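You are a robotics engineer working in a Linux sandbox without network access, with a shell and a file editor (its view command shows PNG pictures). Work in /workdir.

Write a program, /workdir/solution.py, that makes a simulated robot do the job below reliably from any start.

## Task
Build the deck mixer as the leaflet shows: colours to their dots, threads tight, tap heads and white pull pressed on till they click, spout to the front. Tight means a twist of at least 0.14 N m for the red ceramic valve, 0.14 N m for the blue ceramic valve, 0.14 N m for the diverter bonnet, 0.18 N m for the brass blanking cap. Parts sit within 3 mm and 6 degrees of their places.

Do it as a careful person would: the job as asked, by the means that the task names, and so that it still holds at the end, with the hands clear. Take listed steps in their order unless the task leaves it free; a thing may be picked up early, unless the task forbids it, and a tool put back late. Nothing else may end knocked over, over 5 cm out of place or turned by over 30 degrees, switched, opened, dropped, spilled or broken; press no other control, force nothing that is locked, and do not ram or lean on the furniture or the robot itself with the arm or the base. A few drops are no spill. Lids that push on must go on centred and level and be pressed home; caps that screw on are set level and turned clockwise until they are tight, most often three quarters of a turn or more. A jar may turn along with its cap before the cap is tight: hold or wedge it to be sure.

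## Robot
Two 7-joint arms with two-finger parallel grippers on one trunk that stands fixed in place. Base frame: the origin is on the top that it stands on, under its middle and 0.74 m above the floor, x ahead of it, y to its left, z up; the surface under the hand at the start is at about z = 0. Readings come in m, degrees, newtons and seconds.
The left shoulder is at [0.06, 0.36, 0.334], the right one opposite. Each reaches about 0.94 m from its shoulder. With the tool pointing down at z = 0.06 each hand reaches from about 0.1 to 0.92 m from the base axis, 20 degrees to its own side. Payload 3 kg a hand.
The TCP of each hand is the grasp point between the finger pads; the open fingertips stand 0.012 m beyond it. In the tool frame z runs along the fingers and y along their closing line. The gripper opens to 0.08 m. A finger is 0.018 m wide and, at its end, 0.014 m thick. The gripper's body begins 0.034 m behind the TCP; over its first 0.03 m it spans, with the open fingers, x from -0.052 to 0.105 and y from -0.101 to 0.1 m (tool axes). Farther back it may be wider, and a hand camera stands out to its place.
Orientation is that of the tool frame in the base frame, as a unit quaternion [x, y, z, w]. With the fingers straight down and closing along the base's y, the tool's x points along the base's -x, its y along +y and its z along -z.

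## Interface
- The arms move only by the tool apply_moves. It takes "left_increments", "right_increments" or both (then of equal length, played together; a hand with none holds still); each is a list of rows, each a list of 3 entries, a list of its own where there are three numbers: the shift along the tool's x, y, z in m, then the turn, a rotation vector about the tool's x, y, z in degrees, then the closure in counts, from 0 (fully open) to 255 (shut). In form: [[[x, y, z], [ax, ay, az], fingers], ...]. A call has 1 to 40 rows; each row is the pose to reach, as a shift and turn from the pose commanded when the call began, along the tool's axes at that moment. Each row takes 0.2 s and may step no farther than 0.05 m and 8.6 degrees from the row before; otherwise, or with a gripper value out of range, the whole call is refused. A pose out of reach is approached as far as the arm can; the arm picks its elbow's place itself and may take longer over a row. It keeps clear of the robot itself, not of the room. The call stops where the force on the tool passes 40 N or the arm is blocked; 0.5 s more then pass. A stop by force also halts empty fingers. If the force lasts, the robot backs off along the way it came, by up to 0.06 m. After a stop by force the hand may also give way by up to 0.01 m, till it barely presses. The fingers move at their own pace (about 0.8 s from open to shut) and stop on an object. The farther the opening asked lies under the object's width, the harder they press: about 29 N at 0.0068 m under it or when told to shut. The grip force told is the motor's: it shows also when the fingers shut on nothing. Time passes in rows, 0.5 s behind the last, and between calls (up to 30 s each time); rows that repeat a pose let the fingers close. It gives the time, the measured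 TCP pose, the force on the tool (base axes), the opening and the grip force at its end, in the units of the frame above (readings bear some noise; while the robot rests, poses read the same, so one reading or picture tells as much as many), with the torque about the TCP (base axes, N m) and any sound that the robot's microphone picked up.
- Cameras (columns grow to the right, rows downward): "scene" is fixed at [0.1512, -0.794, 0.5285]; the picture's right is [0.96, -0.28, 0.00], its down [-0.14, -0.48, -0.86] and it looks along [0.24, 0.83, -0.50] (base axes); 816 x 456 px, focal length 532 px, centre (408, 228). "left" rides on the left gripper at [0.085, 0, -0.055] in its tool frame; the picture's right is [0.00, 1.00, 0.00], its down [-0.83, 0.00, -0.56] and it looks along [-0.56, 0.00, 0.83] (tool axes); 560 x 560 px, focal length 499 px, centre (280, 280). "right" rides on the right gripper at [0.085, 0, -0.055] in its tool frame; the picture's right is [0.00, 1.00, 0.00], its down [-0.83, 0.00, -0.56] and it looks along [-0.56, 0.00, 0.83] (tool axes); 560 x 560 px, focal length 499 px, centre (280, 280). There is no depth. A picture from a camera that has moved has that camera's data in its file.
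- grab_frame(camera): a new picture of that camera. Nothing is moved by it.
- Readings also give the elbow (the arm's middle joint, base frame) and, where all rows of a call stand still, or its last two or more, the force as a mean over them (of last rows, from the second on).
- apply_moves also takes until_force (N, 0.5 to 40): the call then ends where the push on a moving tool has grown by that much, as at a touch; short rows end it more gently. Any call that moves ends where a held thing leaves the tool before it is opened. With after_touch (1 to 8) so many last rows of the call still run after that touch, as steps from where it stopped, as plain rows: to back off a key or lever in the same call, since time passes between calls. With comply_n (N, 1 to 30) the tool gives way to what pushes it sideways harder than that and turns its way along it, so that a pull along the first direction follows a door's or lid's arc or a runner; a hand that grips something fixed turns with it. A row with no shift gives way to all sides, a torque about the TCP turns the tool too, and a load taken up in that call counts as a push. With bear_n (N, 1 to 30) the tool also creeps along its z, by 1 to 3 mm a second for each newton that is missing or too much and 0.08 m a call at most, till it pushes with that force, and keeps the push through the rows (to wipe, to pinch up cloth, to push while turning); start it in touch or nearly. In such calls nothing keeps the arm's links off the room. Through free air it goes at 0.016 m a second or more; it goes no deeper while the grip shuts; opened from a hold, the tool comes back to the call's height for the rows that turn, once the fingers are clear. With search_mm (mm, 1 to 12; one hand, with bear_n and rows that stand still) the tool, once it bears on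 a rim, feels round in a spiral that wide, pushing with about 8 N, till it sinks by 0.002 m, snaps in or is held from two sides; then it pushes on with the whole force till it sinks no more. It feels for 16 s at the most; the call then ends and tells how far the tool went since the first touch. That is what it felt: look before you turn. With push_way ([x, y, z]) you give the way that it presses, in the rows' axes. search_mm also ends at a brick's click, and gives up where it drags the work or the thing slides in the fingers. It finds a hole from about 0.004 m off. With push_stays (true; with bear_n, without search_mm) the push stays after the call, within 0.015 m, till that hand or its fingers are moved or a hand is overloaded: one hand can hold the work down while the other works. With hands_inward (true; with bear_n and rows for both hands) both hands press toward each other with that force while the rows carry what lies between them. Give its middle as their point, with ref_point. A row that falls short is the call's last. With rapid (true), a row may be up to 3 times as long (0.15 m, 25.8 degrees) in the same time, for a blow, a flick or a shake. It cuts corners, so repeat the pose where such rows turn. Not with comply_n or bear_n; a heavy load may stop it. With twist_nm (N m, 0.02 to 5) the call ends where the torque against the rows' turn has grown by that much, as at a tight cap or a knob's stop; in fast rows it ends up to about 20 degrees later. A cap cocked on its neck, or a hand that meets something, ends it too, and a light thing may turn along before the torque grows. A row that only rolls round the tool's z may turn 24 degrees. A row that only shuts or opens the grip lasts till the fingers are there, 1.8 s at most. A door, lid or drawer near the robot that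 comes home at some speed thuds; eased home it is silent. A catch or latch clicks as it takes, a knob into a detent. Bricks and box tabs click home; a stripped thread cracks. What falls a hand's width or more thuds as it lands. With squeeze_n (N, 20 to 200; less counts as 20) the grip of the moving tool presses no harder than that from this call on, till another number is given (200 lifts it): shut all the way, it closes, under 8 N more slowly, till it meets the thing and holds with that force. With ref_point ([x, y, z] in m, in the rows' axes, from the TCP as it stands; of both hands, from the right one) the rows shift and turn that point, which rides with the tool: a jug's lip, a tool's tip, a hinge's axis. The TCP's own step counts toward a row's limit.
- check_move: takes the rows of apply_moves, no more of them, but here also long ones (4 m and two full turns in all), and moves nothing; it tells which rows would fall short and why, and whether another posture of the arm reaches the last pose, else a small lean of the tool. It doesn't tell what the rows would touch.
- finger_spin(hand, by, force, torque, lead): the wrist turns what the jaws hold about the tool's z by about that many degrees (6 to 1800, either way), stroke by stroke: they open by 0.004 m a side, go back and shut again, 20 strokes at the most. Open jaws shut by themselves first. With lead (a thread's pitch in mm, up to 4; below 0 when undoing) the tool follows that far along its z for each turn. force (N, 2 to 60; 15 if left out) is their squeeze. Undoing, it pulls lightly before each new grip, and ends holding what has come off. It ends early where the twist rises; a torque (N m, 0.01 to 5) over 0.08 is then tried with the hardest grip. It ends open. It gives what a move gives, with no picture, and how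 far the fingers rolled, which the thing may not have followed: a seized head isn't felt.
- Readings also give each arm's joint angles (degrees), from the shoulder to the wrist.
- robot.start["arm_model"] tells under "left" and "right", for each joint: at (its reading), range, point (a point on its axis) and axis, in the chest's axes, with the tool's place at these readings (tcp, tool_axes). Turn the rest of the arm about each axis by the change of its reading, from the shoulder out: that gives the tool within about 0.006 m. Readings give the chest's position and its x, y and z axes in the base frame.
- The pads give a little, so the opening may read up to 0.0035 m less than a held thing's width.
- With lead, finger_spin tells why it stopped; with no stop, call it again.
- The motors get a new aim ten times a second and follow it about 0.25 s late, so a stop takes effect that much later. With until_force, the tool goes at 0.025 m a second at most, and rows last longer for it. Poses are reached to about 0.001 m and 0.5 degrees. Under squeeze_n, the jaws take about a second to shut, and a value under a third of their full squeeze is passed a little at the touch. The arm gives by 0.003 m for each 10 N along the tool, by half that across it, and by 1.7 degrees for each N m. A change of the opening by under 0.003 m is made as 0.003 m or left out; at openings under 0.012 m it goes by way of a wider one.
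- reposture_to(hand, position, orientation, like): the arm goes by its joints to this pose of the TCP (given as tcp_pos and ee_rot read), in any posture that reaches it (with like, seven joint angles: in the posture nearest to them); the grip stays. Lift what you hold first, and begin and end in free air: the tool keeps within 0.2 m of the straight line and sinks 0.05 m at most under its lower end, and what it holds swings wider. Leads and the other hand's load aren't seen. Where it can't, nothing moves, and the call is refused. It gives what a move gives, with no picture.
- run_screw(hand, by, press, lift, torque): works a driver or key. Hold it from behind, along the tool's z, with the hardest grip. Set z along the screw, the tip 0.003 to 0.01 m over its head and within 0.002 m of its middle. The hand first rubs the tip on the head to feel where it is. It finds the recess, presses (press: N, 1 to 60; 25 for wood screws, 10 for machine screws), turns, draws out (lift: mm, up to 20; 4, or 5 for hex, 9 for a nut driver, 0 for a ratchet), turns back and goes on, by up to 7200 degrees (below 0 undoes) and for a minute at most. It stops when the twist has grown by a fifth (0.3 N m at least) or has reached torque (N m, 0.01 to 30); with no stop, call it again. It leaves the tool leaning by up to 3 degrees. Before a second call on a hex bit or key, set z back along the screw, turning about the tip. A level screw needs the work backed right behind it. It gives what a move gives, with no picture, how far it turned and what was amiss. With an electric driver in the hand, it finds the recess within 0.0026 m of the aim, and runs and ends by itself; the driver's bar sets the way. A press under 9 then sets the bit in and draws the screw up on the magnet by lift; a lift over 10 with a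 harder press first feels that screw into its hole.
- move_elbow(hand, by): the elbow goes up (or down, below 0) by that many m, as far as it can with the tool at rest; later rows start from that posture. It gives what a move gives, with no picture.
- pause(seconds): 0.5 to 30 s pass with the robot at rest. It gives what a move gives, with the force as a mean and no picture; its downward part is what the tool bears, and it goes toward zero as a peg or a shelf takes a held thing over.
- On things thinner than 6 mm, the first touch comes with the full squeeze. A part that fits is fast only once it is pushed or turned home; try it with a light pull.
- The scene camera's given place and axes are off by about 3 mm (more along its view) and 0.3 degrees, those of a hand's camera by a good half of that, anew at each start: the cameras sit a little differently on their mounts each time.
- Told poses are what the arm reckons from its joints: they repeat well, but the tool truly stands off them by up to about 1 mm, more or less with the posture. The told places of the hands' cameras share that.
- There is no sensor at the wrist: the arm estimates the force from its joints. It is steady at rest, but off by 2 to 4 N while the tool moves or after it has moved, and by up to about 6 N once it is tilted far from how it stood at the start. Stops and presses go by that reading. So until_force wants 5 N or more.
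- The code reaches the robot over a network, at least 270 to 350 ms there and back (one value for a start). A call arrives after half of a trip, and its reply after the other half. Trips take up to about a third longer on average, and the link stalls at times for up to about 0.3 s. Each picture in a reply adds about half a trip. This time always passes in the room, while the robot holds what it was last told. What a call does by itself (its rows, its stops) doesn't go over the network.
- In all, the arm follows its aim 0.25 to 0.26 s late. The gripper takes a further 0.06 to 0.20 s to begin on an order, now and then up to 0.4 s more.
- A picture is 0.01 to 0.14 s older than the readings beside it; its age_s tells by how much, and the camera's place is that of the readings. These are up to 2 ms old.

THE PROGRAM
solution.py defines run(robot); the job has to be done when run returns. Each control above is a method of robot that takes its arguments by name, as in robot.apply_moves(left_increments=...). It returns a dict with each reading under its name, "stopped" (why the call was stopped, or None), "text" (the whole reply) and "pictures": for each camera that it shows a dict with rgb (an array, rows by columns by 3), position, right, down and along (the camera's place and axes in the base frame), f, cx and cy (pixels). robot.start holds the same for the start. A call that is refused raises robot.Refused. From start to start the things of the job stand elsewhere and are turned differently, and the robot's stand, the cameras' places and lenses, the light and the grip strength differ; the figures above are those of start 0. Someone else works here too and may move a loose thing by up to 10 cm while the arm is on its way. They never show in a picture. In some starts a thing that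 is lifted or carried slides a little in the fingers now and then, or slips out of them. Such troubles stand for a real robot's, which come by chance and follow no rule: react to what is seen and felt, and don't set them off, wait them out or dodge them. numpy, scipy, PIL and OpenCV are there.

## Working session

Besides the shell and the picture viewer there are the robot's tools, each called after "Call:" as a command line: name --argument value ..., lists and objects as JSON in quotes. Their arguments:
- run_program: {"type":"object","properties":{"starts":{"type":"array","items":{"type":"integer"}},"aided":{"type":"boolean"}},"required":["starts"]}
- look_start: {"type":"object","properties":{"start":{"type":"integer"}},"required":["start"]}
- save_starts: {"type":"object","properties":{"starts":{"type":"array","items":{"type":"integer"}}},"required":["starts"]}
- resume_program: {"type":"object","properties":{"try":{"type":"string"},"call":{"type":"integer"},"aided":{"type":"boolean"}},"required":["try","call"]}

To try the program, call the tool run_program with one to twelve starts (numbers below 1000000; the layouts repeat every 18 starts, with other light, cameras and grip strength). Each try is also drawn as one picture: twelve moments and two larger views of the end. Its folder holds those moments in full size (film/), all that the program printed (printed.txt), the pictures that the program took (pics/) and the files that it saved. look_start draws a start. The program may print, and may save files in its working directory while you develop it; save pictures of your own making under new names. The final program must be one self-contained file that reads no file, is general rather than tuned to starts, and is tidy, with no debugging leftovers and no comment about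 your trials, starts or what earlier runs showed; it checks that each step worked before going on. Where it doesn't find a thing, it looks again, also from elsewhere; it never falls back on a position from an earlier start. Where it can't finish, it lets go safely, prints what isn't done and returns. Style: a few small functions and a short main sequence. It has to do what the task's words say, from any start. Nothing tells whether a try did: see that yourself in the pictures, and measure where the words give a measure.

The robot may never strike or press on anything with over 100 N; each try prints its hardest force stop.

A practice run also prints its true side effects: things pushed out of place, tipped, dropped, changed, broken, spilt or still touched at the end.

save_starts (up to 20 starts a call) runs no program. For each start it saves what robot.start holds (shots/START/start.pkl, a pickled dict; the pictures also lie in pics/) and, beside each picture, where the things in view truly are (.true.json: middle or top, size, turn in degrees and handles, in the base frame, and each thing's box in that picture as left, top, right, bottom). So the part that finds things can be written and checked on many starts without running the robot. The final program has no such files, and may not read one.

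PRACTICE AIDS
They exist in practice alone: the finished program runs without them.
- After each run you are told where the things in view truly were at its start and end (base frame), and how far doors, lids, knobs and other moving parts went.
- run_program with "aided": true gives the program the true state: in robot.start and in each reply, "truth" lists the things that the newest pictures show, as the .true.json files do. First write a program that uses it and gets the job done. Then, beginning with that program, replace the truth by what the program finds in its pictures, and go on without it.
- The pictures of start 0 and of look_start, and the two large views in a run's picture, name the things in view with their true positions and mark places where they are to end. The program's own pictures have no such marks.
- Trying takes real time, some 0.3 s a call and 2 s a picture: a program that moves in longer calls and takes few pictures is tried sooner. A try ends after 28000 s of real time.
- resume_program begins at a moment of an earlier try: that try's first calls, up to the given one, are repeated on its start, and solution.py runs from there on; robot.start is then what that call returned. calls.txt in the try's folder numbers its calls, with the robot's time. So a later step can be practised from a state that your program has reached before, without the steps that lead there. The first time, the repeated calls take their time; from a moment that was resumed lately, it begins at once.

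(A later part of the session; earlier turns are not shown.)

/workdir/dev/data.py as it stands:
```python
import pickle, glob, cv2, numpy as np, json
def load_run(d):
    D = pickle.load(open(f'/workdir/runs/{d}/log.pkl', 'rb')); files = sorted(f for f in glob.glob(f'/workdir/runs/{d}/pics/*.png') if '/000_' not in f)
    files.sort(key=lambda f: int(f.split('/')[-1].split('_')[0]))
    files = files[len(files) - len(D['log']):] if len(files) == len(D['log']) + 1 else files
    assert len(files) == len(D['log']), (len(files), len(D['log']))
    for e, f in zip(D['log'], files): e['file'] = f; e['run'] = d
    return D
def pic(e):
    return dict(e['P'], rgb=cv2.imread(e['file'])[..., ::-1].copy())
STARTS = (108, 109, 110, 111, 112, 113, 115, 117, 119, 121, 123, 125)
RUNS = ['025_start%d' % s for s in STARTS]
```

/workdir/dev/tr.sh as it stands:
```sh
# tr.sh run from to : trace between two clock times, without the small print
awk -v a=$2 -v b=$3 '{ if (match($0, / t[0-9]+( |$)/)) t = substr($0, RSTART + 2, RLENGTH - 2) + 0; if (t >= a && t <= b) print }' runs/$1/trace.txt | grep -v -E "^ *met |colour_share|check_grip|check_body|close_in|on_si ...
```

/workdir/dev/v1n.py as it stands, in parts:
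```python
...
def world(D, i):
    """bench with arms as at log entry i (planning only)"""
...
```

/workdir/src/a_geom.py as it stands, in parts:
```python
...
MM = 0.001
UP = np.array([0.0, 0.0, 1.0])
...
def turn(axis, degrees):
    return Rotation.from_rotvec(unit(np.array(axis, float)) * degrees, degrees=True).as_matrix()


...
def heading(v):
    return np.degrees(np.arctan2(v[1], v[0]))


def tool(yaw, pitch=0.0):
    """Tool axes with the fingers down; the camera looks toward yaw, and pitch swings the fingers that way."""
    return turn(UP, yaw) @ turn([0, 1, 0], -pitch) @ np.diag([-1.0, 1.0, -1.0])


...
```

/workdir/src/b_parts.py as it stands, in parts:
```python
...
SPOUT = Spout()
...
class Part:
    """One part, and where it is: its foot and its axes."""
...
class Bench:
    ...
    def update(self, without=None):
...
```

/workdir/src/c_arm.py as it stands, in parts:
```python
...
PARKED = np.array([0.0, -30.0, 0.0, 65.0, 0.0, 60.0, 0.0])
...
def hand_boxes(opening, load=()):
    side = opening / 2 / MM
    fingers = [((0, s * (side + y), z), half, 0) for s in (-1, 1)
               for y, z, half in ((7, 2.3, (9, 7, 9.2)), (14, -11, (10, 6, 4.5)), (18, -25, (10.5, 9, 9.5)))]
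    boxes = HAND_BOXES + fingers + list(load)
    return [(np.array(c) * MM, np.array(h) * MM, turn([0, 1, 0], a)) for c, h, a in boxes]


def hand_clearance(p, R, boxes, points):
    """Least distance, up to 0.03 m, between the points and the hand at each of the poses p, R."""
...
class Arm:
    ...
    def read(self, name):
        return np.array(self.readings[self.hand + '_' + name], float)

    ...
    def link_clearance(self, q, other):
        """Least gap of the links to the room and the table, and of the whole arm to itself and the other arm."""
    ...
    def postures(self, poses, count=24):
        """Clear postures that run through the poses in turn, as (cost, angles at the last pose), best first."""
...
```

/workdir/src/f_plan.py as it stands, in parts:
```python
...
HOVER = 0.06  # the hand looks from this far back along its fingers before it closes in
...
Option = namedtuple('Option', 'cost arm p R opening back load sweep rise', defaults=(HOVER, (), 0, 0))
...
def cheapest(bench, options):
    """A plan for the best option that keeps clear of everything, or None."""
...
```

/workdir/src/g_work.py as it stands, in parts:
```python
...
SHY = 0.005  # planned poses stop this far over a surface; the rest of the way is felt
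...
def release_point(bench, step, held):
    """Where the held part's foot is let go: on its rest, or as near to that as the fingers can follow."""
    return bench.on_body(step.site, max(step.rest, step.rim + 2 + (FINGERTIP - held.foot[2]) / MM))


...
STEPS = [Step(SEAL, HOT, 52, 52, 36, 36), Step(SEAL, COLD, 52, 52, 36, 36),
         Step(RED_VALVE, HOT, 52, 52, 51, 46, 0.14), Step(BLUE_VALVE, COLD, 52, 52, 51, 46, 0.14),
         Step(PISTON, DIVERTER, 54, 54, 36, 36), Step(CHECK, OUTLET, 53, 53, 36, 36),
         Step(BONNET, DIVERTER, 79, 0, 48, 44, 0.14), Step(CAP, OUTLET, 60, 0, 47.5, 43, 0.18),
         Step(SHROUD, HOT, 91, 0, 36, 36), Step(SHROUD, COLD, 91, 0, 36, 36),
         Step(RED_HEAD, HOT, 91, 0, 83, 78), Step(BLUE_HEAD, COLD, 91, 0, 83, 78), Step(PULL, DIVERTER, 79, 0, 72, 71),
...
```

```bash
cd /workdir && grep -v '^\s*met' runs/039_start189/trace.txt | grep -vE "colour_share|relocate_body|pic [0-9]+ " | sed -n '/carry_out 13/,$p' | cut -c1-230
```

```text
carry_out 13 swivel spout@(0, 0) t2029
  place swivel spout@(0, 0) t2029
    fetch swivel spout@(0, 0) t2029
      fitting_costs -> {'left': 1.0, 'right': 300} cpu 0.1
      take <swivel spout foot [ 442.1 -501.2    6.6] mid [ 440.1 -501.2   42.6] tilt 3.3 hd 0> {'left': 1.0, 'right': 300} t2029
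        reach -> <c300 right p [ 431.9 -501.2   97.2] yaw 0 lean 3> [ -6.  -8. -16. 159.  -2.  25. -20.] cpu 0.2
        seen_closely -> <swivel spout foot [ 441.5 -499.6    6.6] mid [ 439.4 -499.7   42.6] tilt 3.3 hd 1> cpu 0.3
              t2060 r apply {'until_force': 10} [ 432.  -499.8  100.8] yaw 0.9 F [2.  0.2 2.4] Tz -0.07 w 0.0394 g 0.1  
              t2061 r apply {'until_force': 10} [ 431.2 -499.5   97. ] yaw 0.9 F [ 1.3 -0.3  2.5] Tz -0.1 w 0.0394 g 0.0  
        close_in -> None cpu 0.0
            t2063 r apply {'squeeze_n': 30} [ 431.4 -499.7   97.2] yaw 0.9 F [ 1.5 -1.7  2.9] Tz -0.14 w 0.0211 g 32.6  
        check_grip right <swivel spout foot [-4.2 -0.4 91. ] mid [-4.5 -0.3 55. ] tilt 179.6 hd 180> t2065
      take -> right cpu 0.6
    fetch -> right cpu 0.7
    insert right swivel spout@(0, 0) t2065
      reach -> None cpu 0.2
    !! insert TROUBLE no arm has a clear way to the mixer body
  !! place TROUBLE no arm has a clear way to the mixer body
  free_hands t2065
    put_down right {'left': 1, 'right': 1} t2069
      reach -> <c15 right p [407.9 -33.7 102.1] yaw 60 lean 0> [ 37.   4.   6. 142.  -1.  34. -16.] cpu 2.0
          t2084 r apply {'until_force': 6} [408.  -33.5  97.1] yaw 59.9 F [ 1.   0.9 -1.1] Tz -0.03 w 0.0211 g 33.2 stopped in row 11 (right hand): the force on the tool changed by as much as was asked; the commanded pose now  
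  take_stock swivel spout@(0, 0) t2088
    reach -> <c18 left p [ 298.3 -194.9  132.6] yaw 180 lean 0> [  62.   19.    6.  115.   -3.   46. -112.] cpu 0.2
    inspect left swivel spout@(0, 0) t2106
      on_site 3 views swivel spout@(0, 0) t2114
    survey t2114
       mat [ 344.4039 -195.3107    0.    ] yaw 0.31
       body [ 299.1984 -195.1305    0.    ] yaw -0.26
       leaflet [ 509.7657 -220.7111    0.    ] yaw -1.89
       <swivel spout foot [424.4  -5.4  12.9] mid [413.8 -32.   34.7] tilt 52.7 hd -6>
       cameras [array([-0.7198,  2.0799,  0.1453]), array([ 1.7617,  0.3814, -0.7955])]
  place swivel spout@(0, 0) t2179
    fetch swivel spout@(0, 0) t2179
      fitting_costs -> {'left': 1.0, 'right': 279.7605} cpu 0.1
      take <swivel spout foot [424.4  -5.4  12.9] mid [413.8 -32.   34.7] tilt 52.7 hd -6> {'left': 1.0, 'right': 279.7605} t2179
        reach -> <c904 right p [402.1 -61.5  58.9] yaw 68 lean 0> [ 40.   8.   1. 146.  -0.  26. -27.] cpu 0.3
        seen_closely -> <swivel spout foot [424.4 -11.2  14. ] mid [413.4 -32.9  40.6] tilt 42.4 hd -3> cpu 0.5
              t2218 r apply {'until_force': 10} [403.4 -62.7  68.9] yaw 71.0 F [0.7 0.3 2.3] Tz -0.04 w 0.0357 g 0.1  
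              t2219 r apply {'until_force': 10} [402.5 -63.2  65.2] yaw 71.0 F [2.2 1.5 1.6] Tz 0.08 w 0.0357 g 0.0  
        close_in -> None cpu 0.0
            t2221 r apply {'squeeze_n': 30} [402.6 -63.2  65.2] yaw 70.9 F [2.3 1.5 1.5] Tz 0.01 w 0.0211 g 32.6  
        check_grip right <swivel spout foot [-56.1  -3.5  51.4] mid [-32.1  -0.2  24.7] tilt 137.8 hd -106> t2223
      take -> right cpu 0.8
    fetch -> right cpu 0.9
    insert right swivel spout@(0, 0) t2223
      reach -> <c6 right p [ 296.  -201.8  116.9] yaw 65 lean 42> [ 37.   3.   8. 143. -14.  75. -11.] cpu 0.3
      check_grip right t2232
      check_body right t2232
          t2242 r apply {'until_force': 12} [ 296.  -201.6  141.6] yaw 64.4 F [-2.5  1.1 -1.2] Tz 0.42 w 0.0211 g 32.9  
          t2247 r apply {'until_force': 8} [ 295.8 -201.   113.6] yaw 64.5 F [-2.3  1.3  1.2] Tz 0.29 w 0.0211 g 33.0 stopped in row 20 (right hand): the force on the tool changed by as much as was asked; the commanded pose now  
    inspect right swivel spout@(0, 0) t2251
      on_site 3 views swivel spout@(0, 0) t2260
      on_site -> <swivel spout foot [ 0.9 -0.9 37.7] mid [-1.   0.1 73.7] tilt 3.5 hd -27> cpu 3.2
    inspect -> <swivel spout foot [ 0.9 -0.9 37.7] mid [-1.   0.1 73.7] tilt 3.5 hd -27> cpu 3.3
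    fetch swivel spout@(0, 0) t2260
      fitting_costs -> {'left': 1.0, 'right': 1.0} cpu 0.0
      take <swivel spout foot [ 300.2 -195.8   37.8] mid [ 298.3 -194.8   73.8] tilt 3.5 hd -27> {'left': 1.0, 'right': 1.0} t2260
        reach -> <c1 left p [ 290.9 -190.9  128.4] yaw -27 lean 3> [ 73.  17.  -6. 119.  -0.  41.  41.] cpu 0.2
        seen_closely -> <swivel spout foot [ 298.5 -194.8   37.8] mid [ 296.6 -193.8   73.8] tilt 3.5 hd -27> cpu 0.4
              t2290 l apply {'until_force': 10} [ 287.5 -190.7  171.5] yaw -26.6 F [ 0.6 -0.2  1.8] Tz -0.05 w 0.04 g 0.0 stopped in row 2 (left hand): the force on the tool changed by as much as was asked; the commanded pose now 
        !! close_in TROUBLE the fingers do not get to their place
      !! take TROUBLE the fingers do not get to their place
    !! fetch TROUBLE the fingers do not get to their place
  !! place TROUBLE the fingers do not get to their place
  free_hands t2290
  take_stock swivel spout@(0, 0) t2296
    reach -> None cpu 0.0
    survey t2296
       mat [ 344.1495 -195.518     0.    ] yaw 0.30
       body [ 298.3236 -195.1902    0.    ] yaw -0.14
       leaflet [ 508.2564 -221.403     0.    ] yaw -1.15
       cameras [array([-0.7925,  2.1306,  0.0555]), array([ 1.8896,  0.3663, -0.6056])]
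  place swivel spout@(0, 0) t2438
    fetch swivel spout@(0, 0) t2438
      fitting_costs -> {'left': 1.0, 'right': 151.8698} cpu 0.1
    !! fetch TROUBLE no swivel spout is to be seen
  !! place TROUBLE no swivel spout is to be seen
  free_hands t2438
  take_stock swivel spout@(0, 0) t2458
    reach -> <c85 left p [ 298.3 -195.2  132. ] yaw 180 lean 0> [  46.   21.   21.  114.  -10.   47. -107.] cpu 0.2
    inspect left swivel spout@(0, 0) t2469
      on_site 3 views swivel spout@(0, 0) t2478
      on_site -> <swivel spout foot [ 0.4  0.6 37. ] mid [-0.7 -1.4 73. ] tilt 3.7 hd 22> cpu 3.6
    inspect -> <swivel spout foot [ 0.4  0.6 37. ] mid [-0.7 -1.4 73. ] tilt 3.7 hd 22> cpu 3.7
  place swivel spout@(0, 0) t2478
    fetch swivel spout@(0, 0) t2478
      fitting_costs -> {'left': 1.0, 'right': 1.0} cpu 0.0
      take <swivel spout foot [ 299.5 -195.7   37.1] mid [ 298.5 -197.7   73. ] tilt 3.7 hd 22> {'left': 1.0, 'right': 1.0} t2478
        reach -> <c69 left p [ 292.2 -202.7  127.7] yaw -158 lean 4> [ 51.  23.  19. 111. -13.  50. -81.] cpu 0.2
        seen_closely -> <swivel spout foot [ 299.1 -195.1   37.1] mid [ 298.4 -197.3   73. ] tilt 3.7 hd 31> cpu 0.3
              t2501 l apply {'until_force': 10} [ 292.9 -203.9  132.4] yaw -149.5 F [ 0.5 -1.   0.8] Tz -0.04 w 0.0397 g 0.1  
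              t2502 l apply {'until_force': 10} [ 292.5 -203.   127.5] yaw -149.5 F [ 0.5 -1.4  0.9] Tz -0.06 w 0.0397 g 0.0  
        close_in -> None cpu 0.0
            t2504 l apply {'squeeze_n': 30} [ 292.6 -202.5  127.5] yaw -149.4 F [1.  0.7 1.2] Tz 0.01 w 0.0217 g 33.3  
        check_grip left <swivel spout foot [ 4.7  0.9 90.8] mid [ 4.8  0.8 54.8] tilt 179.8 hd -0> t2506
      take -> left cpu 0.6
    fetch -> left cpu 0.6
    insert left swivel spout@(0, 0) t2506
      reach -> <c85 left p [ 294.2 -196.3  131.9] yaw 180 lean 0> [  73.   19.   -6.  115.    3.   46. -115.] cpu 0.1
      check_grip left t2513
      check_body left t2513
          t2528 l apply {'until_force': 12} [ 295.1 -196.   157. ] yaw 179.8 F [ 0.7 -0.9 -0.8] Tz -0.03 w 0.0211 g 32.9  
          t2530 l apply {'until_force': 8} [ 294.7 -196.4  152.2] yaw 179.4 F [ 0.4 -0.2 -0.2] Tz -0.1 w 0.0211 g 32.9 stopped in row 6 (left hand): the force on the tool changed by as much as was asked; the commanded pose now li 
          t2547 l apply {'bear_n': 8, 'search_mm': 3} [ 292.6 -197.9  150.8] yaw 178.9 F [2.1 0.7 6.5] Tz -0.04 w 0.0211 g 32.7  the left tool went since the first touch: [-0.0021, -0.0009, -0.001]
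      check_grip left t2549
      check_body left t2549
          t2565 l apply {'until_force': 12} [ 294.1 -196.1  157.6] yaw 179.3 F [ 0.   0.5 -1.5] Tz -0.03 w 0.0211 g 33.0  
          t2567 l apply {'until_force': 8} [ 294.3 -196.3  151.1] yaw 179.3 F [ 1.   0.6 -0.7] Tz -0.12 w 0.0211 g 33.1 stopped in row 8 (left hand): the force on the tool changed by as much as was asked; the commanded pose now li
          t2584 l apply {'bear_n': 8, 'search_mm': 3} [ 293.  -197.8  150.4] yaw 177.8 F [1.7 2.  6.2] Tz -0.17 w 0.0211 g 33.1  the left tool went since the first touch: [-0.0013, -0.0011, -0.0006]
      check_grip left t2586
      check_body left t2586
          t2601 l apply {'until_force': 12} [ 294.7 -196.6  157. ] yaw 179.7 F [ 0.4  0.1 -0.4] Tz -0.01 w 0.0211 g 32.6  
          t2604 l apply {'until_force': 8} [ 294.2 -197.4  150.4] yaw 179.7 F [-0.2  0.2 -0.6] Tz -0.06 w 0.0211 g 33.1 stopped in row 8 (left hand): the force on the tool changed by as much as was asked; the commanded pose now li
          t2621 l apply {'bear_n': 8, 'search_mm': 3} [ 296.4 -198.6  149.8] yaw 178.2 F [-0.4  2.3  6.5] Tz -0.04 w 0.0211 g 32.7  the left tool went since the first touch: [0.0019, -0.0012, -0.0005]
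    !! insert TROUBLE the swivel spout does not go in
  !! place TROUBLE the swivel spout does not go in
  free_hands t2623
    put_down left {'left': 1, 'right': 1} t2624
      reach -> <c11 left p [425.  -94.7 101.8] yaw -90 lean 0> [ 50.  19.   1. 120.  -0.  40. -38.] cpu 1.7
          t2639 l apply {'until_force': 6} [424.7 -94.7  95.2] yaw -90.0 F [ 0.6 -1.1  1. ] Tz -0.06 w 0.0211 g 33.4  
  take_stock swivel spout@(0, 0) t2644
    reach -> <c85 left p [ 299.4 -196.4  132.1] yaw 180 lean 0> [  61.   20.    6.  114.   -3.   46. -112.] cpu 0.1
    inspect left swivel spout@(0, 0) t2651
      on_site 3 views swivel spout@(0, 0) t2660
    survey t2660
       mat [ 344.4824 -195.4927    0.    ] yaw 0.30
       body [ 299.5167 -195.6429    0.    ] yaw -0.28
       leaflet [ 508.4009 -221.1614    0.    ] yaw -1.49
       <swivel spout foot [419.9 -76.1  14.9] mid [ 399.8 -100.    32.9] tilt 60.0 hd 129>
       cameras [array([-0.5531,  2.2175, -0.1537]), array([ 1.7605,  0.4171, -0.6578])]
  place swivel spout@(0, 0) t2723
    fetch swivel spout@(0, 0) t2723
      fitting_costs -> {'left': 1.0, 'right': 125.9001} cpu 0.1
      take <swivel spout foot [419.9 -76.1  14.9] mid [ 399.8 -100.    32.9] tilt 60.0 hd 129> {'left': 1.0, 'right': 125.9001} t2723
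        reach -> <c935 left p [ 382.6 -185.5   58.4] yaw 140 lean 0> [  54.   31.    6.  108.   -5.   41. -158.] cpu 0.7
        seen_closely -> <swivel spout foot [421.9 -76.3  15.6] mid [ 400.9 -100.7   31.8] tilt 63.4 hd 129> cpu 0.4
              t2766 l apply {'until_force': 10} [ 384.1 -186.3   60.5] yaw 140.4 F [0.5 0.3 1. ] Tz 0.03 w 0.0366 g 0.0  
              t2768 l apply {'until_force': 10} [ 384.4 -186.2   57.9] yaw 140.4 F [ 0.3 -0.1  1.1] Tz 0.0 w 0.0366 g 0.1  
        close_in -> None cpu 0.0
            t2770 l apply {'squeeze_n': 30} [ 388.8 -184.8   58.2] yaw 140.1 F [6.1 4.  2.6] Tz -0.25 w 0.0205 g 32.8  
        check_grip left <swivel spout foot [ -44.2 -104.3   43. ] mid [-44.6 -72.2  26.7] tilt 116.9 hd -169> t2772
      take -> left cpu 1.2
      put_down left {'left': 1.0, 'right': 125.9001} t2772
        reach -> None cpu 0.0
        reach -> <c317 left p [421.7  75.9  83.2] yaw -120 lean 0> [ 44.   5.  -6. 145.   1.  30. -83.] cpu 28.2
            t2812 l apply {'until_force': 6} [421.9  75.4  74.3] yaw -119.9 F [ 0.  -0.2 -1.4] Tz -0.12 w 0.0205 g 33.5  
      take <swivel spout foot [305.9  90.7  51.3] mid [337.1  72.7  51.3] tilt 90.0 hd -120> {'left': 1.0, 'right': 125.9001} t2816
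        reach -> <c300 left p [363.1  57.8  51.3] yaw 150 lean 30> [  34.   22.    8.  123.    4.   64. -170.] cpu 0.1
        seen_closely -> None cpu 0.4
      !! take TROUBLE the swivel spout is not where it was
    !! fetch TROUBLE the swivel spout is not where it was
  !! place TROUBLE the swivel spout is not where it was
  free_hands t2832
  take_stock swivel spout@(0, 0) t2837
    reach -> <c85 left p [ 299.5 -195.6  132. ] yaw 180 lean 0> [  61.   19.    6.  114.   -2.   46. -112.] cpu 0.1
    inspect left swivel spout@(0, 0) t2843
      on_site 3 views swivel spout@(0, 0) t2852
    survey t2852
       mat [ 344.4343 -195.7285    0.    ] yaw 0.29
       body [ 298.847  -195.8117    0.    ] yaw -0.11
       leaflet [ 508.813 -221.07    -0.   ] yaw -1.54
       <swivel spout foot [302.9  65.3  24.1] mid [335.9  50.9  22.1] tilt 93.2 hd -114>
       cameras [array([-0.6133,  2.0595,  0.0792]), array([ 1.7149,  0.3423, -0.7386])]
  place swivel spout@(0, 0) t2915
    fetch swivel spout@(0, 0) t2915
      fitting_costs -> {'left': 1.0, 'right': 162.2156} cpu 0.1
      take <swivel spout foot [302.9  65.3  24.1] mid [335.9  50.9  22.1] tilt 93.2 hd -114> {'left': 1.0, 'right': 162.2156} t2915
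        reach -> <c300 left p [372.5  35.   22. ] yaw 156 lean 30> [  36.   28.    6.  119.    7.   62. -166.] cpu 0.3
        seen_closely -> <swivel spout foot [303.9  64.2  23.2] mid [336.9  49.8  21.4] tilt 92.9 hd -114> cpu 0.4
              t2961 l apply {'until_force': 10} [375.3  33.4  26. ] yaw 156.6 F [ 0.3 -0.7  2.4] Tz -0.04 w 0.0357 g 0.0  
              t2963 l apply {'until_force': 10} [373.5  34.   22. ] yaw 156.5 F [ 0.  -1.5  2.2] Tz 0.0 w 0.0357 g 0.0  
        close_in -> None cpu 0.0
            t2965 l apply {'squeeze_n': 30} [373.3  34.   22. ] yaw 156.6 F [-0.9 -1.4  3.4] Tz -0.05 w 0.0208 g 33.3  
        check_grip left <swivel spout foot [-66.2  -0.1  36.7] mid [-34.1  -0.1  20.4] tilt 117.0 hd 90> t2967
      take -> left cpu 0.8
    fetch -> left cpu 0.9
    insert left swivel spout@(0, 0) t2967
      reach -> <c79 left p [ 301.5 -195.8  116.7] yaw -0 lean 63> [ 43.  50.   7.  71.  40. 105.  44.] cpu 1.0
      check_grip left t2979
      check_body left t2979
          t2994 l apply {'until_force': 12} [ 301.2 -195.4  142. ] yaw -0.1 F [ 0.3  0.5 -0.3] Tz -0.1 w 0.0208 g 32.7  
          t2999 l apply {'until_force': 8} [ 301.5 -195.4  112.3] yaw 0.0 F [0.5 1.4 5.4] Tz 0.05 w 0.0208 g 32.9  
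    fetch swivel spout@(0, 0) t3004
      fitting_costs -> {'left': 1.0, 'right': 1.0} cpu 0.0
      take <swivel spout foot [ 298.6 -195.2   36.7] mid [ 298.7 -195.3   72.7] tilt 0.2 hd 90> {'left': 1.0, 'right': 1.0} t3004
        reach -> <c83 left p [ 298.9 -200.4  127.6] yaw -90 lean 0> [ 65.  20.   2. 113.  -1.  46. -23.] cpu 0.6
        seen_closely -> <swivel spout foot [ 299.2 -197.4   36.7] mid [ 299.3 -197.4   72.7] tilt 0.2 hd 90> cpu 0.1
              t3018 l apply {'until_force': 10} [ 300.1 -202.7  131.9] yaw -89.8 F [ 0.7 -0.9  1.7] Tz 0.05 w 0.0397 g 0.1  
              t3019 l apply {'until_force': 10} [ 298.8 -203.2  127.6] yaw -90.3 F [ 0.2 -0.7  1. ] Tz -0.04 w 0.0397 g 0.0  
        close_in -> None cpu 0.0
            t3021 l apply {'squeeze_n': 30} [ 298.8 -203.1  127.6] yaw -90.3 F [ 0.4 -1.   1.1] Tz -0.08 w 0.0211 g 33.0  
        check_grip left <swivel spout foot [ 5.7  0.6 90.9] mid [ 5.7  0.6 54.9] tilt 179.9 hd -0> t3023
      take -> left cpu 0.7
    fetch -> left cpu 0.7
    insert left swivel spout@(0, 0) t3023
      reach -> <c85 left p [ 292.5 -195.5  132. ] yaw 179 lean 0> [  51.   20.   17.  115.   -8.   46. -108.] cpu 0.1
      check_grip left t3031
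      check_body left t3031
          t3047 l apply {'until_force': 12} [ 294.  -196.7  157.4] yaw 179.1 F [-0.3 -1.7 -0.5] Tz -0.06 w 0.0211 g 33.3  
          t3051 l apply {'until_force': 8} [ 293.4 -196.6  127.5] yaw 179.7 F [-2.4  1.1  3.4] Tz 0.06 w 0.0211 g 33.1  
    inspect left swivel spout@(0, 0) t3056
      on_site 3 views swivel spout@(0, 0) t3065
      on_site -> <swivel spout foot [ 0.4  0.3 36.8] mid [-1.9 -0.3 72.7] tilt 3.7 hd -4> cpu 3.7
    inspect -> <swivel spout foot [ 0.4  0.3 36.8] mid [-1.9 -0.3 72.7] tilt 3.7 hd -4> cpu 3.8
  drive_home swivel spout@(0, 0) t3065
carry_out -> True cpu 166.4
stand_back t3065
  free_hands t3065
END clock 3080.6 calls 1556 pics 283 cpu 422 real 3591
```

View /workdir/runs/039_start189/film.png

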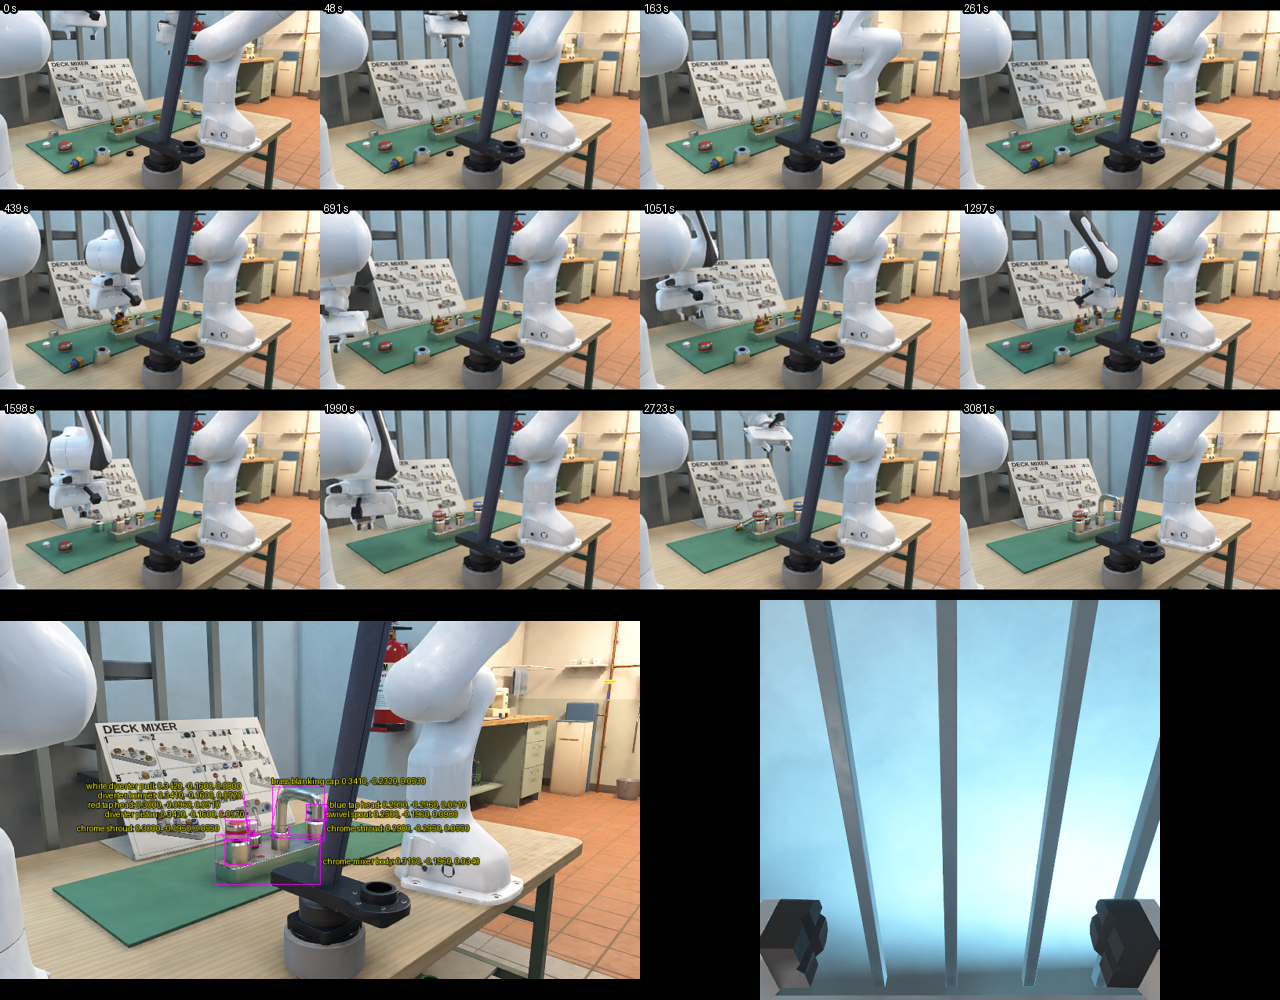

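```bash
cd /workdir && for d in runs/036_* runs/039_*; do echo "$d: $(sed -n '/carry_out 13/,$p' $d/trace.txt | grep -E 'fitting_costs|reach ->|search_mm' | head -3 | sed -E 's/ +/ /g; s/cpu [0-9.]+//' | tr '\n' ' ' | cut -c1-260)"; done; echo; for d in runs/039_*; do echo $d; grep -oE "twist_borne -> [-0-9.]+|^\s*screw [a-z ]+" $d/trace.txt | awk '/screw/{printf "\n   %s %s:", $2, $3; next}{printf " %.2f", $3}'; echo; done
```

```text
runs/036_start180:  fitting_costs -> {'left': 1.0, 'right': 30.0234}   reach -> <c1 left p [ 424.4 -345.1 97.2] yaw -0 lean 3> [65. 58. -3. 55. -0. 66. 63.]   reach -> <c0 left p [292.7 -36.3 133.3] yaw -1 lean 0> [ 60. -2. -1. 144. 0. 38. 58.]  
runs/036_start181:  fitting_costs -> {'left': 1.0, 'right': 72.0324}   reach -> <c72 right p [ 440.2 -386.6 97.2] yaw 0 lean 3> [ -1. -10. -4. 162. -0. 24. -4.]   reach -> <c0 right p [302.7 -81.5 132. ] yaw -0 lean 0> [ 51. -17. -2. 161. -2. 36. 50.]  
runs/036_start182:  fitting_costs -> {'left': 1.0, 'right': 74.263}   reach -> <c74 right p [ 434.8 -394.4 97.2] yaw 1 lean 3> [ -3. -11. -3. 163. 0. 25. -7.]   reach -> <c0 right p [292.2 -90.2 132.1] yaw 1 lean 0> [ 34. -20. 18. 163. 10. 36. 41.]  
runs/036_start183:  fitting_costs -> {'left': 1.0, 'right': 300}   reach -> <c300 right p [ 429.3 -497.9 97.2] yaw -1 lean 3> [-26. -8. 6. 160. 4. 25. -24.]   reach -> <c0 right p [ 293.2 -193.7 133.2] yaw -0 lean 0> [-24. -78. 71. 168. 69. 82. -12.]  
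runs/036_start184:  fitting_costs -> {'left': 1.0, 'right': 30.3212}   reach -> <c1 left p [ 382. -351.9 97.2] yaw 0 lean 3> [67. 54. -1. 61. -2. 64. 68.]   reach -> <c0 left p [246. -44.4 133.5] yaw -1 lean 0> [ 63. -4. 2. 147. -0. 37. 65.]  
runs/036_start185:  fitting_costs -> {'left': 17.7, 'right': 1.0}   reach -> <c1 right p [ 431.3 -299.5 97.2] yaw -1 lean 3> [ 13. -11. -4. 163. -3. 24. 13.]   reach -> <c0 right p [294.8 6.6 131.8] yaw -1 lean 0> [ 62. -6. -5. 149. -1. 37. 59.]  
runs/036_start186:  fitting_costs -> {'left': 85.1199, 'right': 1.0}   reach -> <c1 right p [ 379. -250.6 97.2] yaw -1 lean 3> [ 41. -19. -28. 169. -22. 26. 35.]   reach -> <c0 right p [243.9 55. 133.4] yaw -1 lean 0> [ 63. -3. 3. 145. -0. 38. 67.]  
runs/036_start187:  fitting_costs -> {'left': 1.0, 'right': 48.3862}   reach -> <c1 left p [ 431.4 -349.2 97.2] yaw -1 lean 3> [64. 61. -2. 49. -1. 69. 62.]   reach -> <c0 left p [294.5 -45. 133.1] yaw -1 lean 0> [ 60. -1. -0. 143. 1. 38. 58.]  
runs/036_start188:  fitting_costs -> {'left': 1.0, 'right': 76.2224}   reach -> <c76 right p [ 430.8 -400.4 97.2] yaw -0 lean 3> [ -4. -12. -3. 164. -0. 25. -6.]   reach -> <c0 right p [294.3 -93.3 132.6] yaw -0 lean 0> [ 53. -20. -5. 163. -3. 37. 51.]  
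runs/036_start192:  fitting_costs -> {'left': 1.0, 'right': 16.7413}   reach -> <c1 left p [ 379.9 -348.8 97.2] yaw -1 lean 3> [67. 53. -0. 64. -3. 62. 67.]   reach -> <c0 left p [242.9 -44.9 132.4] yaw -1 lean 0> [ 62. -4. 3. 147. 1. 38. 64.]  
runs/036_start196:  fitting_costs -> {'left': 1.0, 'right': 280.3718}   reach -> <c280 right p [ 432. -501.5 97.2] yaw 1 lean 3> [-34. -8. 14. 159. 8. 26. -28.]   reach -> <c0 right p [ 295.2 -193.7 131.8] yaw 0 lean 0> [-23. -74. 71. 168. 68. 78. -12.]  
runs/036_start197:  fitting_costs -> {'left': 1.0, 'right': 91.9386}   reach -> <c92 right p [ 427.5 -409.2 97.2] yaw 1 lean 3> [ -1. -12. -7. 164. -1. 25. -8.]   reach -> <c0 right p [ 284.3 -105.8 133.2] yaw 1 lean 0> [ 37. -23. 13. 166. 9. 37. 42.]  
runs/039_start189:  fitting_costs -> {'left': 1.0, 'right': 300}   reach -> <c300 right p [ 431.9 -501.2 97.2] yaw 0 lean 3> [ -6. -8. -16. 159. -2. 25. -20.]   reach -> None  
runs/039_start190:  fitting_costs -> {'left': 1.0, 'right': 79.2936}   reach -> <c79 right p [ 431.7 -400.9 97.2] yaw -1 lean 3> [ 5. -12. -13. 164. -5. 25. -2.]   reach -> <c0 right p [294.3 -94.3 132.4] yaw -1 lean 0> [ 52. -20. -4. 163. -2. 36. 51.]  
runs/039_start191:  fitting_costs -> {'left': 1.0, 'right': 191.9975}   reach -> <c192 right p [ 431.5 -450.3 97.2] yaw 1 lean 3> [ 2. -10. -17. 162. -6. 25. -11.]   reach -> <c0 right p [ 294.9 -146.1 132.2] yaw -1 lean 0> [ 2. -37. 49. 167. 38. 46. 16.]  
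runs/039_start193:  fitting_costs -> {'left': 1.0, 'right': 300}   reach -> <c300 right p [ 430.1 -501.9 97.2] yaw -0 lean 3> [-16. -8. -5. 159. 0. 25. -21.]   reach -> <c0 right p [ 294.1 -193.1 132.1] yaw -1 lean 0> [-23. -73. 70. 168. 67. 77. -11.]  
runs/039_start194:  fitting_costs -> {'left': 66.3984, 'right': 1.0}   reach -> <c1 right p [ 431.7 -200.1 97.2] yaw 0 lean 3> [ 25. -7. -2. 158. -3. 25. 26.]   reach -> <c0 right p [295.7 105.2 134.1] yaw -0 lean 0> [ 58. 7. 5. 132. -2. 41. 65.]  
runs/039_start195:  fitting_costs -> {'left': 1.0, 'right': 112.5057}   reach -> <c113 right p [ 419.1 -408.6 97.2] yaw -1 lean 3> [ -2. -13. -6. 165. -2. 25. -6.]   reach -> <c0 right p [ 280.9 -103.2 133.5] yaw -1 lean 0> [ 53. -23. -4. 166. -4. 37. 53.]  
runs/039_start202:  fitting_costs -> {'left': 1.0, 'right': 28.5252}   reach -> <c1 left p [ 380.3 -350.1 97.2] yaw 0 lean 3> [68. 53. -2. 63. -1. 62. 67.]   reach -> <c0 left p [244.2 -44.3 132.4] yaw -1 lean 0> [ 64. -4. 1. 147. -0. 37. 65.]  
runs/039_start203:  fitting_costs -> {'left': 38.0229, 'right': 1.0}   reach -> <c1 right p [ 431.5 -300.1 97.2] yaw 0 lean 3> [ 13. -11. -4. 163. -3. 24. 11.]   reach -> <c0 right p [294.7 5.4 133.3] yaw -1 lean 0> [ 58. -6. -0. 149. 0. 37. 58.]  
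runs/039_start204:  fitting_costs -> {'left': 75.9435, 'right': 1.0}   reach -> <c1 right p [ 379.9 -246.5 97.2] yaw 0 lean 3> [ 36. -18. -19. 169. -16. 26. 32.]   reach -> <c0 right p [244.6 55.9 132.2] yaw -1 lean 0> [ 68. -3. -2. 145. -0. 37. 67.]  
runs/039_start210:  fitting_costs -> {'left': 1.0, 'right': 11.4082}   reach -> <c1 left p [ 379.9 -349.8 97.2] yaw 0 lean 3> [71. 54. -7. 62. 3. 63. 65.]   reach -> <c0 left p [244.8 -44.6 133.2] yaw -1 lean 0> [ 58. -5. 8. 147. 0. 37. 65.]  
runs/039_start214:  fitting_costs -> {'left': 1.0, 'right': 282.3996}   reach -> <c282 right p [ 431.8 -502. 97.2] yaw 1 lean 3> [-13. -8. -9. 159. 0. 25. -23.]   reach -> <c0 right p [ 295.2 -195.2 132.8] yaw -1 lean 0> [-24. -74. 70. 168. 68. 78. -11.]  
runs/039_start215:  fitting_costs -> {'left': 1.0, 'right': 103.8247}   reach -> <c104 right p [ 428.5 -409.4 97.2] yaw 2 lean 3> [ 2. -12. -10. 164. -4. 25. -8.]   reach -> <c0 right p [ 283.5 -104.1 132.7] yaw 1 lean 0> [ 41. -23. 9. 166. 6. 37. 44.]  

runs/039_start189

   red ceramic: 0.55 0.52
   blue ceramic: 0.20 0.46
   diverter bonnet: 0.36 0.28
   brass blanking: 0.22 0.20 0.29 0.33
runs/039_start190

   red ceramic: 0.44 0.39
   blue ceramic: 0.01 0.13 0.24 0.27
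   diverter bonnet: 0.00 0.29 0.21 0.36
   brass blanking: 0.11 0.26 0.30 0.17 0.24
runs/039_start191

   red ceramic: 0.12 0.66 0.65
   blue ceramic: 0.05 0.64 0.59
   diverter bonnet: 0.07 0.41 0.26
   brass blanking: 0.09 -0.01 0.22 0.23 0.31 0.27
runs/039_start193

   red ceramic: 0.32 0.59
   blue ceramic: 0.43 0.35
   diverter bonnet: -0.02 0.17 0.23 0.19 0.21 0.32
   brass blanking: 0.20 0.25 0.33 0.39
runs/039_start194

   red ceramic: 0.36 0.67
   blue ceramic: 0.32 0.61
   diverter bonnet: 0.32 0.39
   brass blanking: 0.06 -0.02 0.20 0.21 0.26 0.37
runs/039_start195

   red ceramic: 0.18 0.60
   blue ceramic: 0.10 0.20 0.50
   diverter bonnet: 0.27 0.35
   brass blanking: 0.04 0.04 0.06 0.33 0.31
runs/039_start202

   red ceramic: 0.23 0.56
   blue ceramic: -0.06 0.49 0.49
   diverter bonnet: 0.31 0.27
   brass blanking: 0.21 0.38 0.38
runs/039_start203

   red ceramic: 0.07 -0.00 0.17 0.46 0.47
   blue ceramic: 0.27 0.57
   diverter bonnet: 0.17 0.09 0.48 0.49
   brass blanking: 0.07 0.15 0.21 0.21 0.27 0.27 0.24
runs/039_start204

   red ceramic: 0.55 0.70
   blue ceramic: 0.11 0.21 0.59
   diverter bonnet: 0.05 0.07 -0.01 0.03 0.25 0.35
   brass blanking: 0.03 0.17 0.17 0.36 0.40
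runs/039_start210

   red ceramic: 0.07 0.26 0.49
   blue ceramic: -0.08 0.04 0.19 0.05 0.03 0.47
   diverter bonnet: 0.26 0.28
   brass blanking: -0.03 0.33 0.37
runs/039_start214

   red ceramic: -0.06 0.10 -0.01 0.52 0.47
   blue ceramic: 0.07 0.22 0.70
   diverter bonnet: 0.09 0.02 0.11 0.36 0.32
   brass blanking: 0.09 0.15 0.27 0.33
runs/039_start215

   red ceramic: 0.55 0.48
   blue ceramic: 0.30 0.71
   diverter bonnet: 0.12 0.06 -0.04 0.02 0.10 -0.02 0.46 0.35
   brass blanking: 0.28 0.20 0.38
```

```bash
cd /workdir && grep -hE "TROUBLE|search_mm" runs/039_*/trace.txt | grep -vE "!! (place|fetch) " | sed -E 's/ +/ /g' | cut -c1-190; cat > dev/s6.py <<'EOF'
exec(open('/workdir/dev/v1n.py').read())
D = load_run('039_start189'); log = D['log']
i = max(i for i, e in enumerate(log) if e['clock'] < 2062); b, arm = world(D, i); arm = b.arms[1]; b.loose = []; b.update()
held = Part(SPOUT, np.array([-4.2, -0.4, 91]) * MM, tool(0) @ turn(UP, 0)); print(heading(held.axes[:, 0]))
foot = release_point(b, STEPS[13], held)
for yaw in range(-180, 180, 15):
    R = tool(yaw); o = Option(0, arm, foot - R @ held.foot + UP * SHY, R, 0.029)
    plan = cheapest(b, [o]); poses = [(o.p - R[:, 2] * HOVER * k, R) for k in (0, 1)]
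    print(yaw, plan and round(plan.cost), 'hand gap %.1f' % (hand_clearance(o.p, R, hand_boxes(0.029), b.points)[0] / MM), [(round(c), (arm.link_clearance(q, PARKED)[0] / MM).round(1)) for c, q in arm.postures(poses)[:2]])
EOF
python3 dev/s6.py
```

```text
 !! check_grip TROUBLE the chrome shroud is not in the fingers as it should be
 !! take TROUBLE the chrome shroud is not in the fingers as it should be
 !! insert TROUBLE no arm has a clear way to the mixer body
 !! close_in TROUBLE the fingers do not get to their place
 !! take TROUBLE the fingers do not get to their place
 t2547 l apply {'bear_n': 8, 'search_mm': 3} [ 292.6 -197.9 150.8] yaw 178.9 F [2.1 0.7 6.5] Tz -0.04 w 0.0211 g 32.7 the left tool went since the first touch: [-0.0021, -0.0009, -0.001]
 t2584 l apply {'bear_n': 8, 'search_mm': 3} [ 293. -197.8 150.4] yaw 177.8 F [1.7 2. 6.2] Tz -0.17 w 0.0211 g 33.1 the left tool went since the first touch: [-0.0013, -0.0011, -0.0006]
 t2621 l apply {'bear_n': 8, 'search_mm': 3} [ 296.4 -198.6 149.8] yaw 178.2 F [-0.4 2.3 6.5] Tz -0.04 w 0.0211 g 32.7 the left tool went since the first touch: [0.0019, -0.0012, -0.0005]
 !! insert TROUBLE the swivel spout does not go in
 !! take TROUBLE the swivel spout is not where it was
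 t822 r apply {'bear_n': 8, 'search_mm': 3} [343.8 -58.5 64.8] yaw 0.1 F [ 0.4 -0.7 1.7] Tz 0.11 w 0.0345 g 32.3 stopped in row 5 (right hand): it sank and bears again, or is held from two s
 !! take TROUBLE it slipped out of the fingers
 t1544 r apply {'bear_n': 8, 'search_mm': 3} [302.1 5.5 104.9] yaw 0.2 F [-0.8 1.6 -0.6] Tz 0.16 w 0.0409 g 31.5 stopped in row 5 (right hand): it sank and bears again, or is held from two s
 t1673 l apply {'bear_n': 8, 'search_mm': 3} [ 298.4 -194.5 104.9] yaw 0.0 F [-1.6 -0.5 -0.2] Tz -0.05 w 0.0415 g 32.0 stopped in row 5 (left hand): it sank and bears again, or is held from 
 !! take TROUBLE the blue ceramic valve is not where it was
 t1636 l apply {'bear_n': 8, 'search_mm': 3} [ 298.9 -245.4 68.3] yaw -0.2 F [ 0.9 -2. 4. ] Tz -0.07 w 0.0443 g 27.4 the left tool went since the first touch: [-0.001, 0.001, -0.0002]
 t1895 l apply {'bear_n': 8, 'search_mm': 3} [ 342.3 -110.9 88.1] yaw -0.0 F [-0.3 0.1 0.8] Tz -0.29 w 0.0208 g 26.4 stopped in row 5 (left hand): it sank and bears again, or is held from tw
 !! take TROUBLE the red ceramic valve is not where it was
 t1982 l apply {'bear_n': 8, 'search_mm': 3} [ 296.6 -291.9 107.3] yaw -30.4 F [-1.5 -0.3 -0.7] Tz -0.11 w 0.0406 g 32.3 stopped in row 5 (left hand): it sank and bears again, or is held fro
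 !! reach TROUBLE it slipped out of the fingers
 !! insert TROUBLE it slipped out of the fingers
 t1639 l apply {'bear_n': 8, 'search_mm': 3} [300.9 5. 105.7] yaw -0.2 F [-1.1 -0.5 0.2] Tz 0.14 w 0.0412 g 27.7 stopped in row 5 (left hand): it sank and bears again, or is held from two si
 t853 l apply {'bear_n': 8, 'search_mm': 3} [325.7 -67.3 65.1] yaw -0.1 F [-0.4 -0.8 0. ] Tz 0.0 w 0.0349 g 22.8 stopped in row 5 (left hand): it sank and bears again, or is held from two si
 t1298 l apply {'bear_n': 8, 'search_mm': 3} [287.4 -3.6 68.6] yaw -0.3 F [ 0.9 -1.3 -1.3] Tz 0.09 w 0.0445 g 22.9 stopped in row 5 (left hand): it sank and bears again, or is held from two 
 t1610 l apply {'bear_n': 8, 'search_mm': 3} [ 287.4 -202.5 104.5] yaw -0.1 F [-0.5 -2.4 0.2] Tz 0.16 w 0.041 g 22.5 stopped in row 5 (left hand): it sank and bears again, or is held from tw
 t1826 l apply {'bear_n': 8, 'search_mm': 3} [ 248.8 -143.2 104. ] yaw -30.4 F [-2.1 1. -0.6] Tz -0.08 w 0.0408 g 33.2 stopped in row 5 (left hand): it sank and bears again, or is held from 
 t1634 r apply {'bear_n': 8, 'search_mm': 3} [301.3 105.3 104.2] yaw -0.7 F [-1.4 0. -1.5] Tz 0.04 w 0.0409 g 24.8 stopped in row 5 (right hand): it sank and bears again, or is held from two
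 !! check_grip TROUBLE the blue ceramic valve is not in the fingers as it should be
 !! take TROUBLE the blue ceramic valve is not in the fingers as it should be
 !! take TROUBLE it slipped out of the fingers
 t1693 l apply {'bear_n': 8, 'search_mm': 3} [301. -94. 104.3] yaw -0.1 F [-1. 0. 0.7] Tz -0.14 w 0.0408 g 25.3 stopped in row 5 (left hand): it sank and bears again, or is held from two sid
 t1845 l apply {'bear_n': 8, 'search_mm': 3} [ 300. -294.9 105.2] yaw 0.1 F [ 0.8 -0.5 0.2] Tz -0.14 w 0.041 g 25.1 stopped in row 5 (left hand): it sank and bears again, or is held from two
 t297 l apply {'bear_n': 8, 'search_mm': 3} [289.5 -6.8 89.2] yaw -30.4 F [-0.1 1.2 0.6] Tz 0.16 w 0.017 g 24.1 stopped in row 5 (left hand): it sank and bears again, or is held from two sid
 !! reach TROUBLE it slipped out of the fingers
 !! put_down TROUBLE it slipped out of the fingers
 t1323 l apply {'bear_n': 8, 'search_mm': 3} [ 332.7 -138.2 64.3] yaw 0.2 F [-1.1 1.4 0.8] Tz -0.08 w 0.0134 g 26.9 stopped in row 5 (left hand): it sank and bears again, or is held from two
 t2084 r apply {'bear_n': 8, 'search_mm': 3} [287.5 -4. 105. ] yaw -0.1 F [-1.8 0. 2.4] Tz -0.09 w 0.0416 g 24.3 stopped in row 5 (right hand): it sank and bears again, or is held from two s
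 t2225 l apply {'bear_n': 8, 'search_mm': 3} [ 291.9 -204. 105.7] yaw -0.0 F [0.3 0.2 0.1] Tz 0.03 w 0.0416 g 24.9 stopped in row 5 (left hand): it sank and bears again, or is held from two 
180.0
-180 127 hand gap 30.0 [(125, np.float64(60.1)), (127, np.float64(55.9))]
-165 None hand gap 30.0 []
-150 None hand gap 30.0 []
-135 None hand gap 30.0 []
-120 146 hand gap 30.0 [(146, np.float64(60.5)), (146, np.float64(60.5))]
-105 116 hand gap 30.0 [(116, np.float64(60.5)), (116, np.float64(60.4))]
-90 117 hand gap 30.0 [(117, np.float64(55.4)), (117, np.float64(55.4))]
-75 117 hand gap 30.0 [(116, np.float64(59.6)), (117, np.float64(51.7))]
-60 125 hand gap 30.0 [(125, np.float64(46.8)), (125, np.float64(46.8))]
-45 136 hand gap 30.0 [(136, np.float64(42.1)), (136, np.float64(42.1))]
-30 189 hand gap 30.0 [(190, np.float64(36.9)), (190, np.float64(36.9))]
-15 238 hand gap 30.0 [(236, np.float64(31.4)), (239, np.float64(31.1))]
0 277 hand gap 30.0 [(286, np.float64(25.0)), (293, np.float64(24.5))]
15 323 hand gap 30.0 [(325, np.float64(21.5)), (328, np.float64(20.7))]
30 373 hand gap 30.0 [(374, np.float64(17.2)), (375, np.float64(17.1))]
45 392 hand gap 30.0 [(391, np.float64(16.7)), (391, np.float64(16.6))]
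60 392 hand gap 30.0 [(386, np.float64(18.3)), (392, np.float64(17.7))]
75 370 hand gap 30.0 [(349, np.float64(22.1)), (372, np.float64(20.5))]
90 283 hand gap 30.0 [(283, np.float64(26.3)), (284, np.float64(26.2))]
105 224 hand gap 30.0 [(224, np.float64(31.1)), (225, np.float64(31.1))]
120 164 hand gap 30.0 [(164, np.float64(37.2)), (164, np.float64(37.2))]
135 136 hand gap 30.0 [(136, np.float64(41.9)), (136, np.float64(41.9))]
150 128 hand gap 30.0 [(128, np.float64(47.2)), (128, np.float64(47.2))]
165 122 hand gap 30.0 [(122, np.float64(60.0)), (122, np.float64(59.8))]
```

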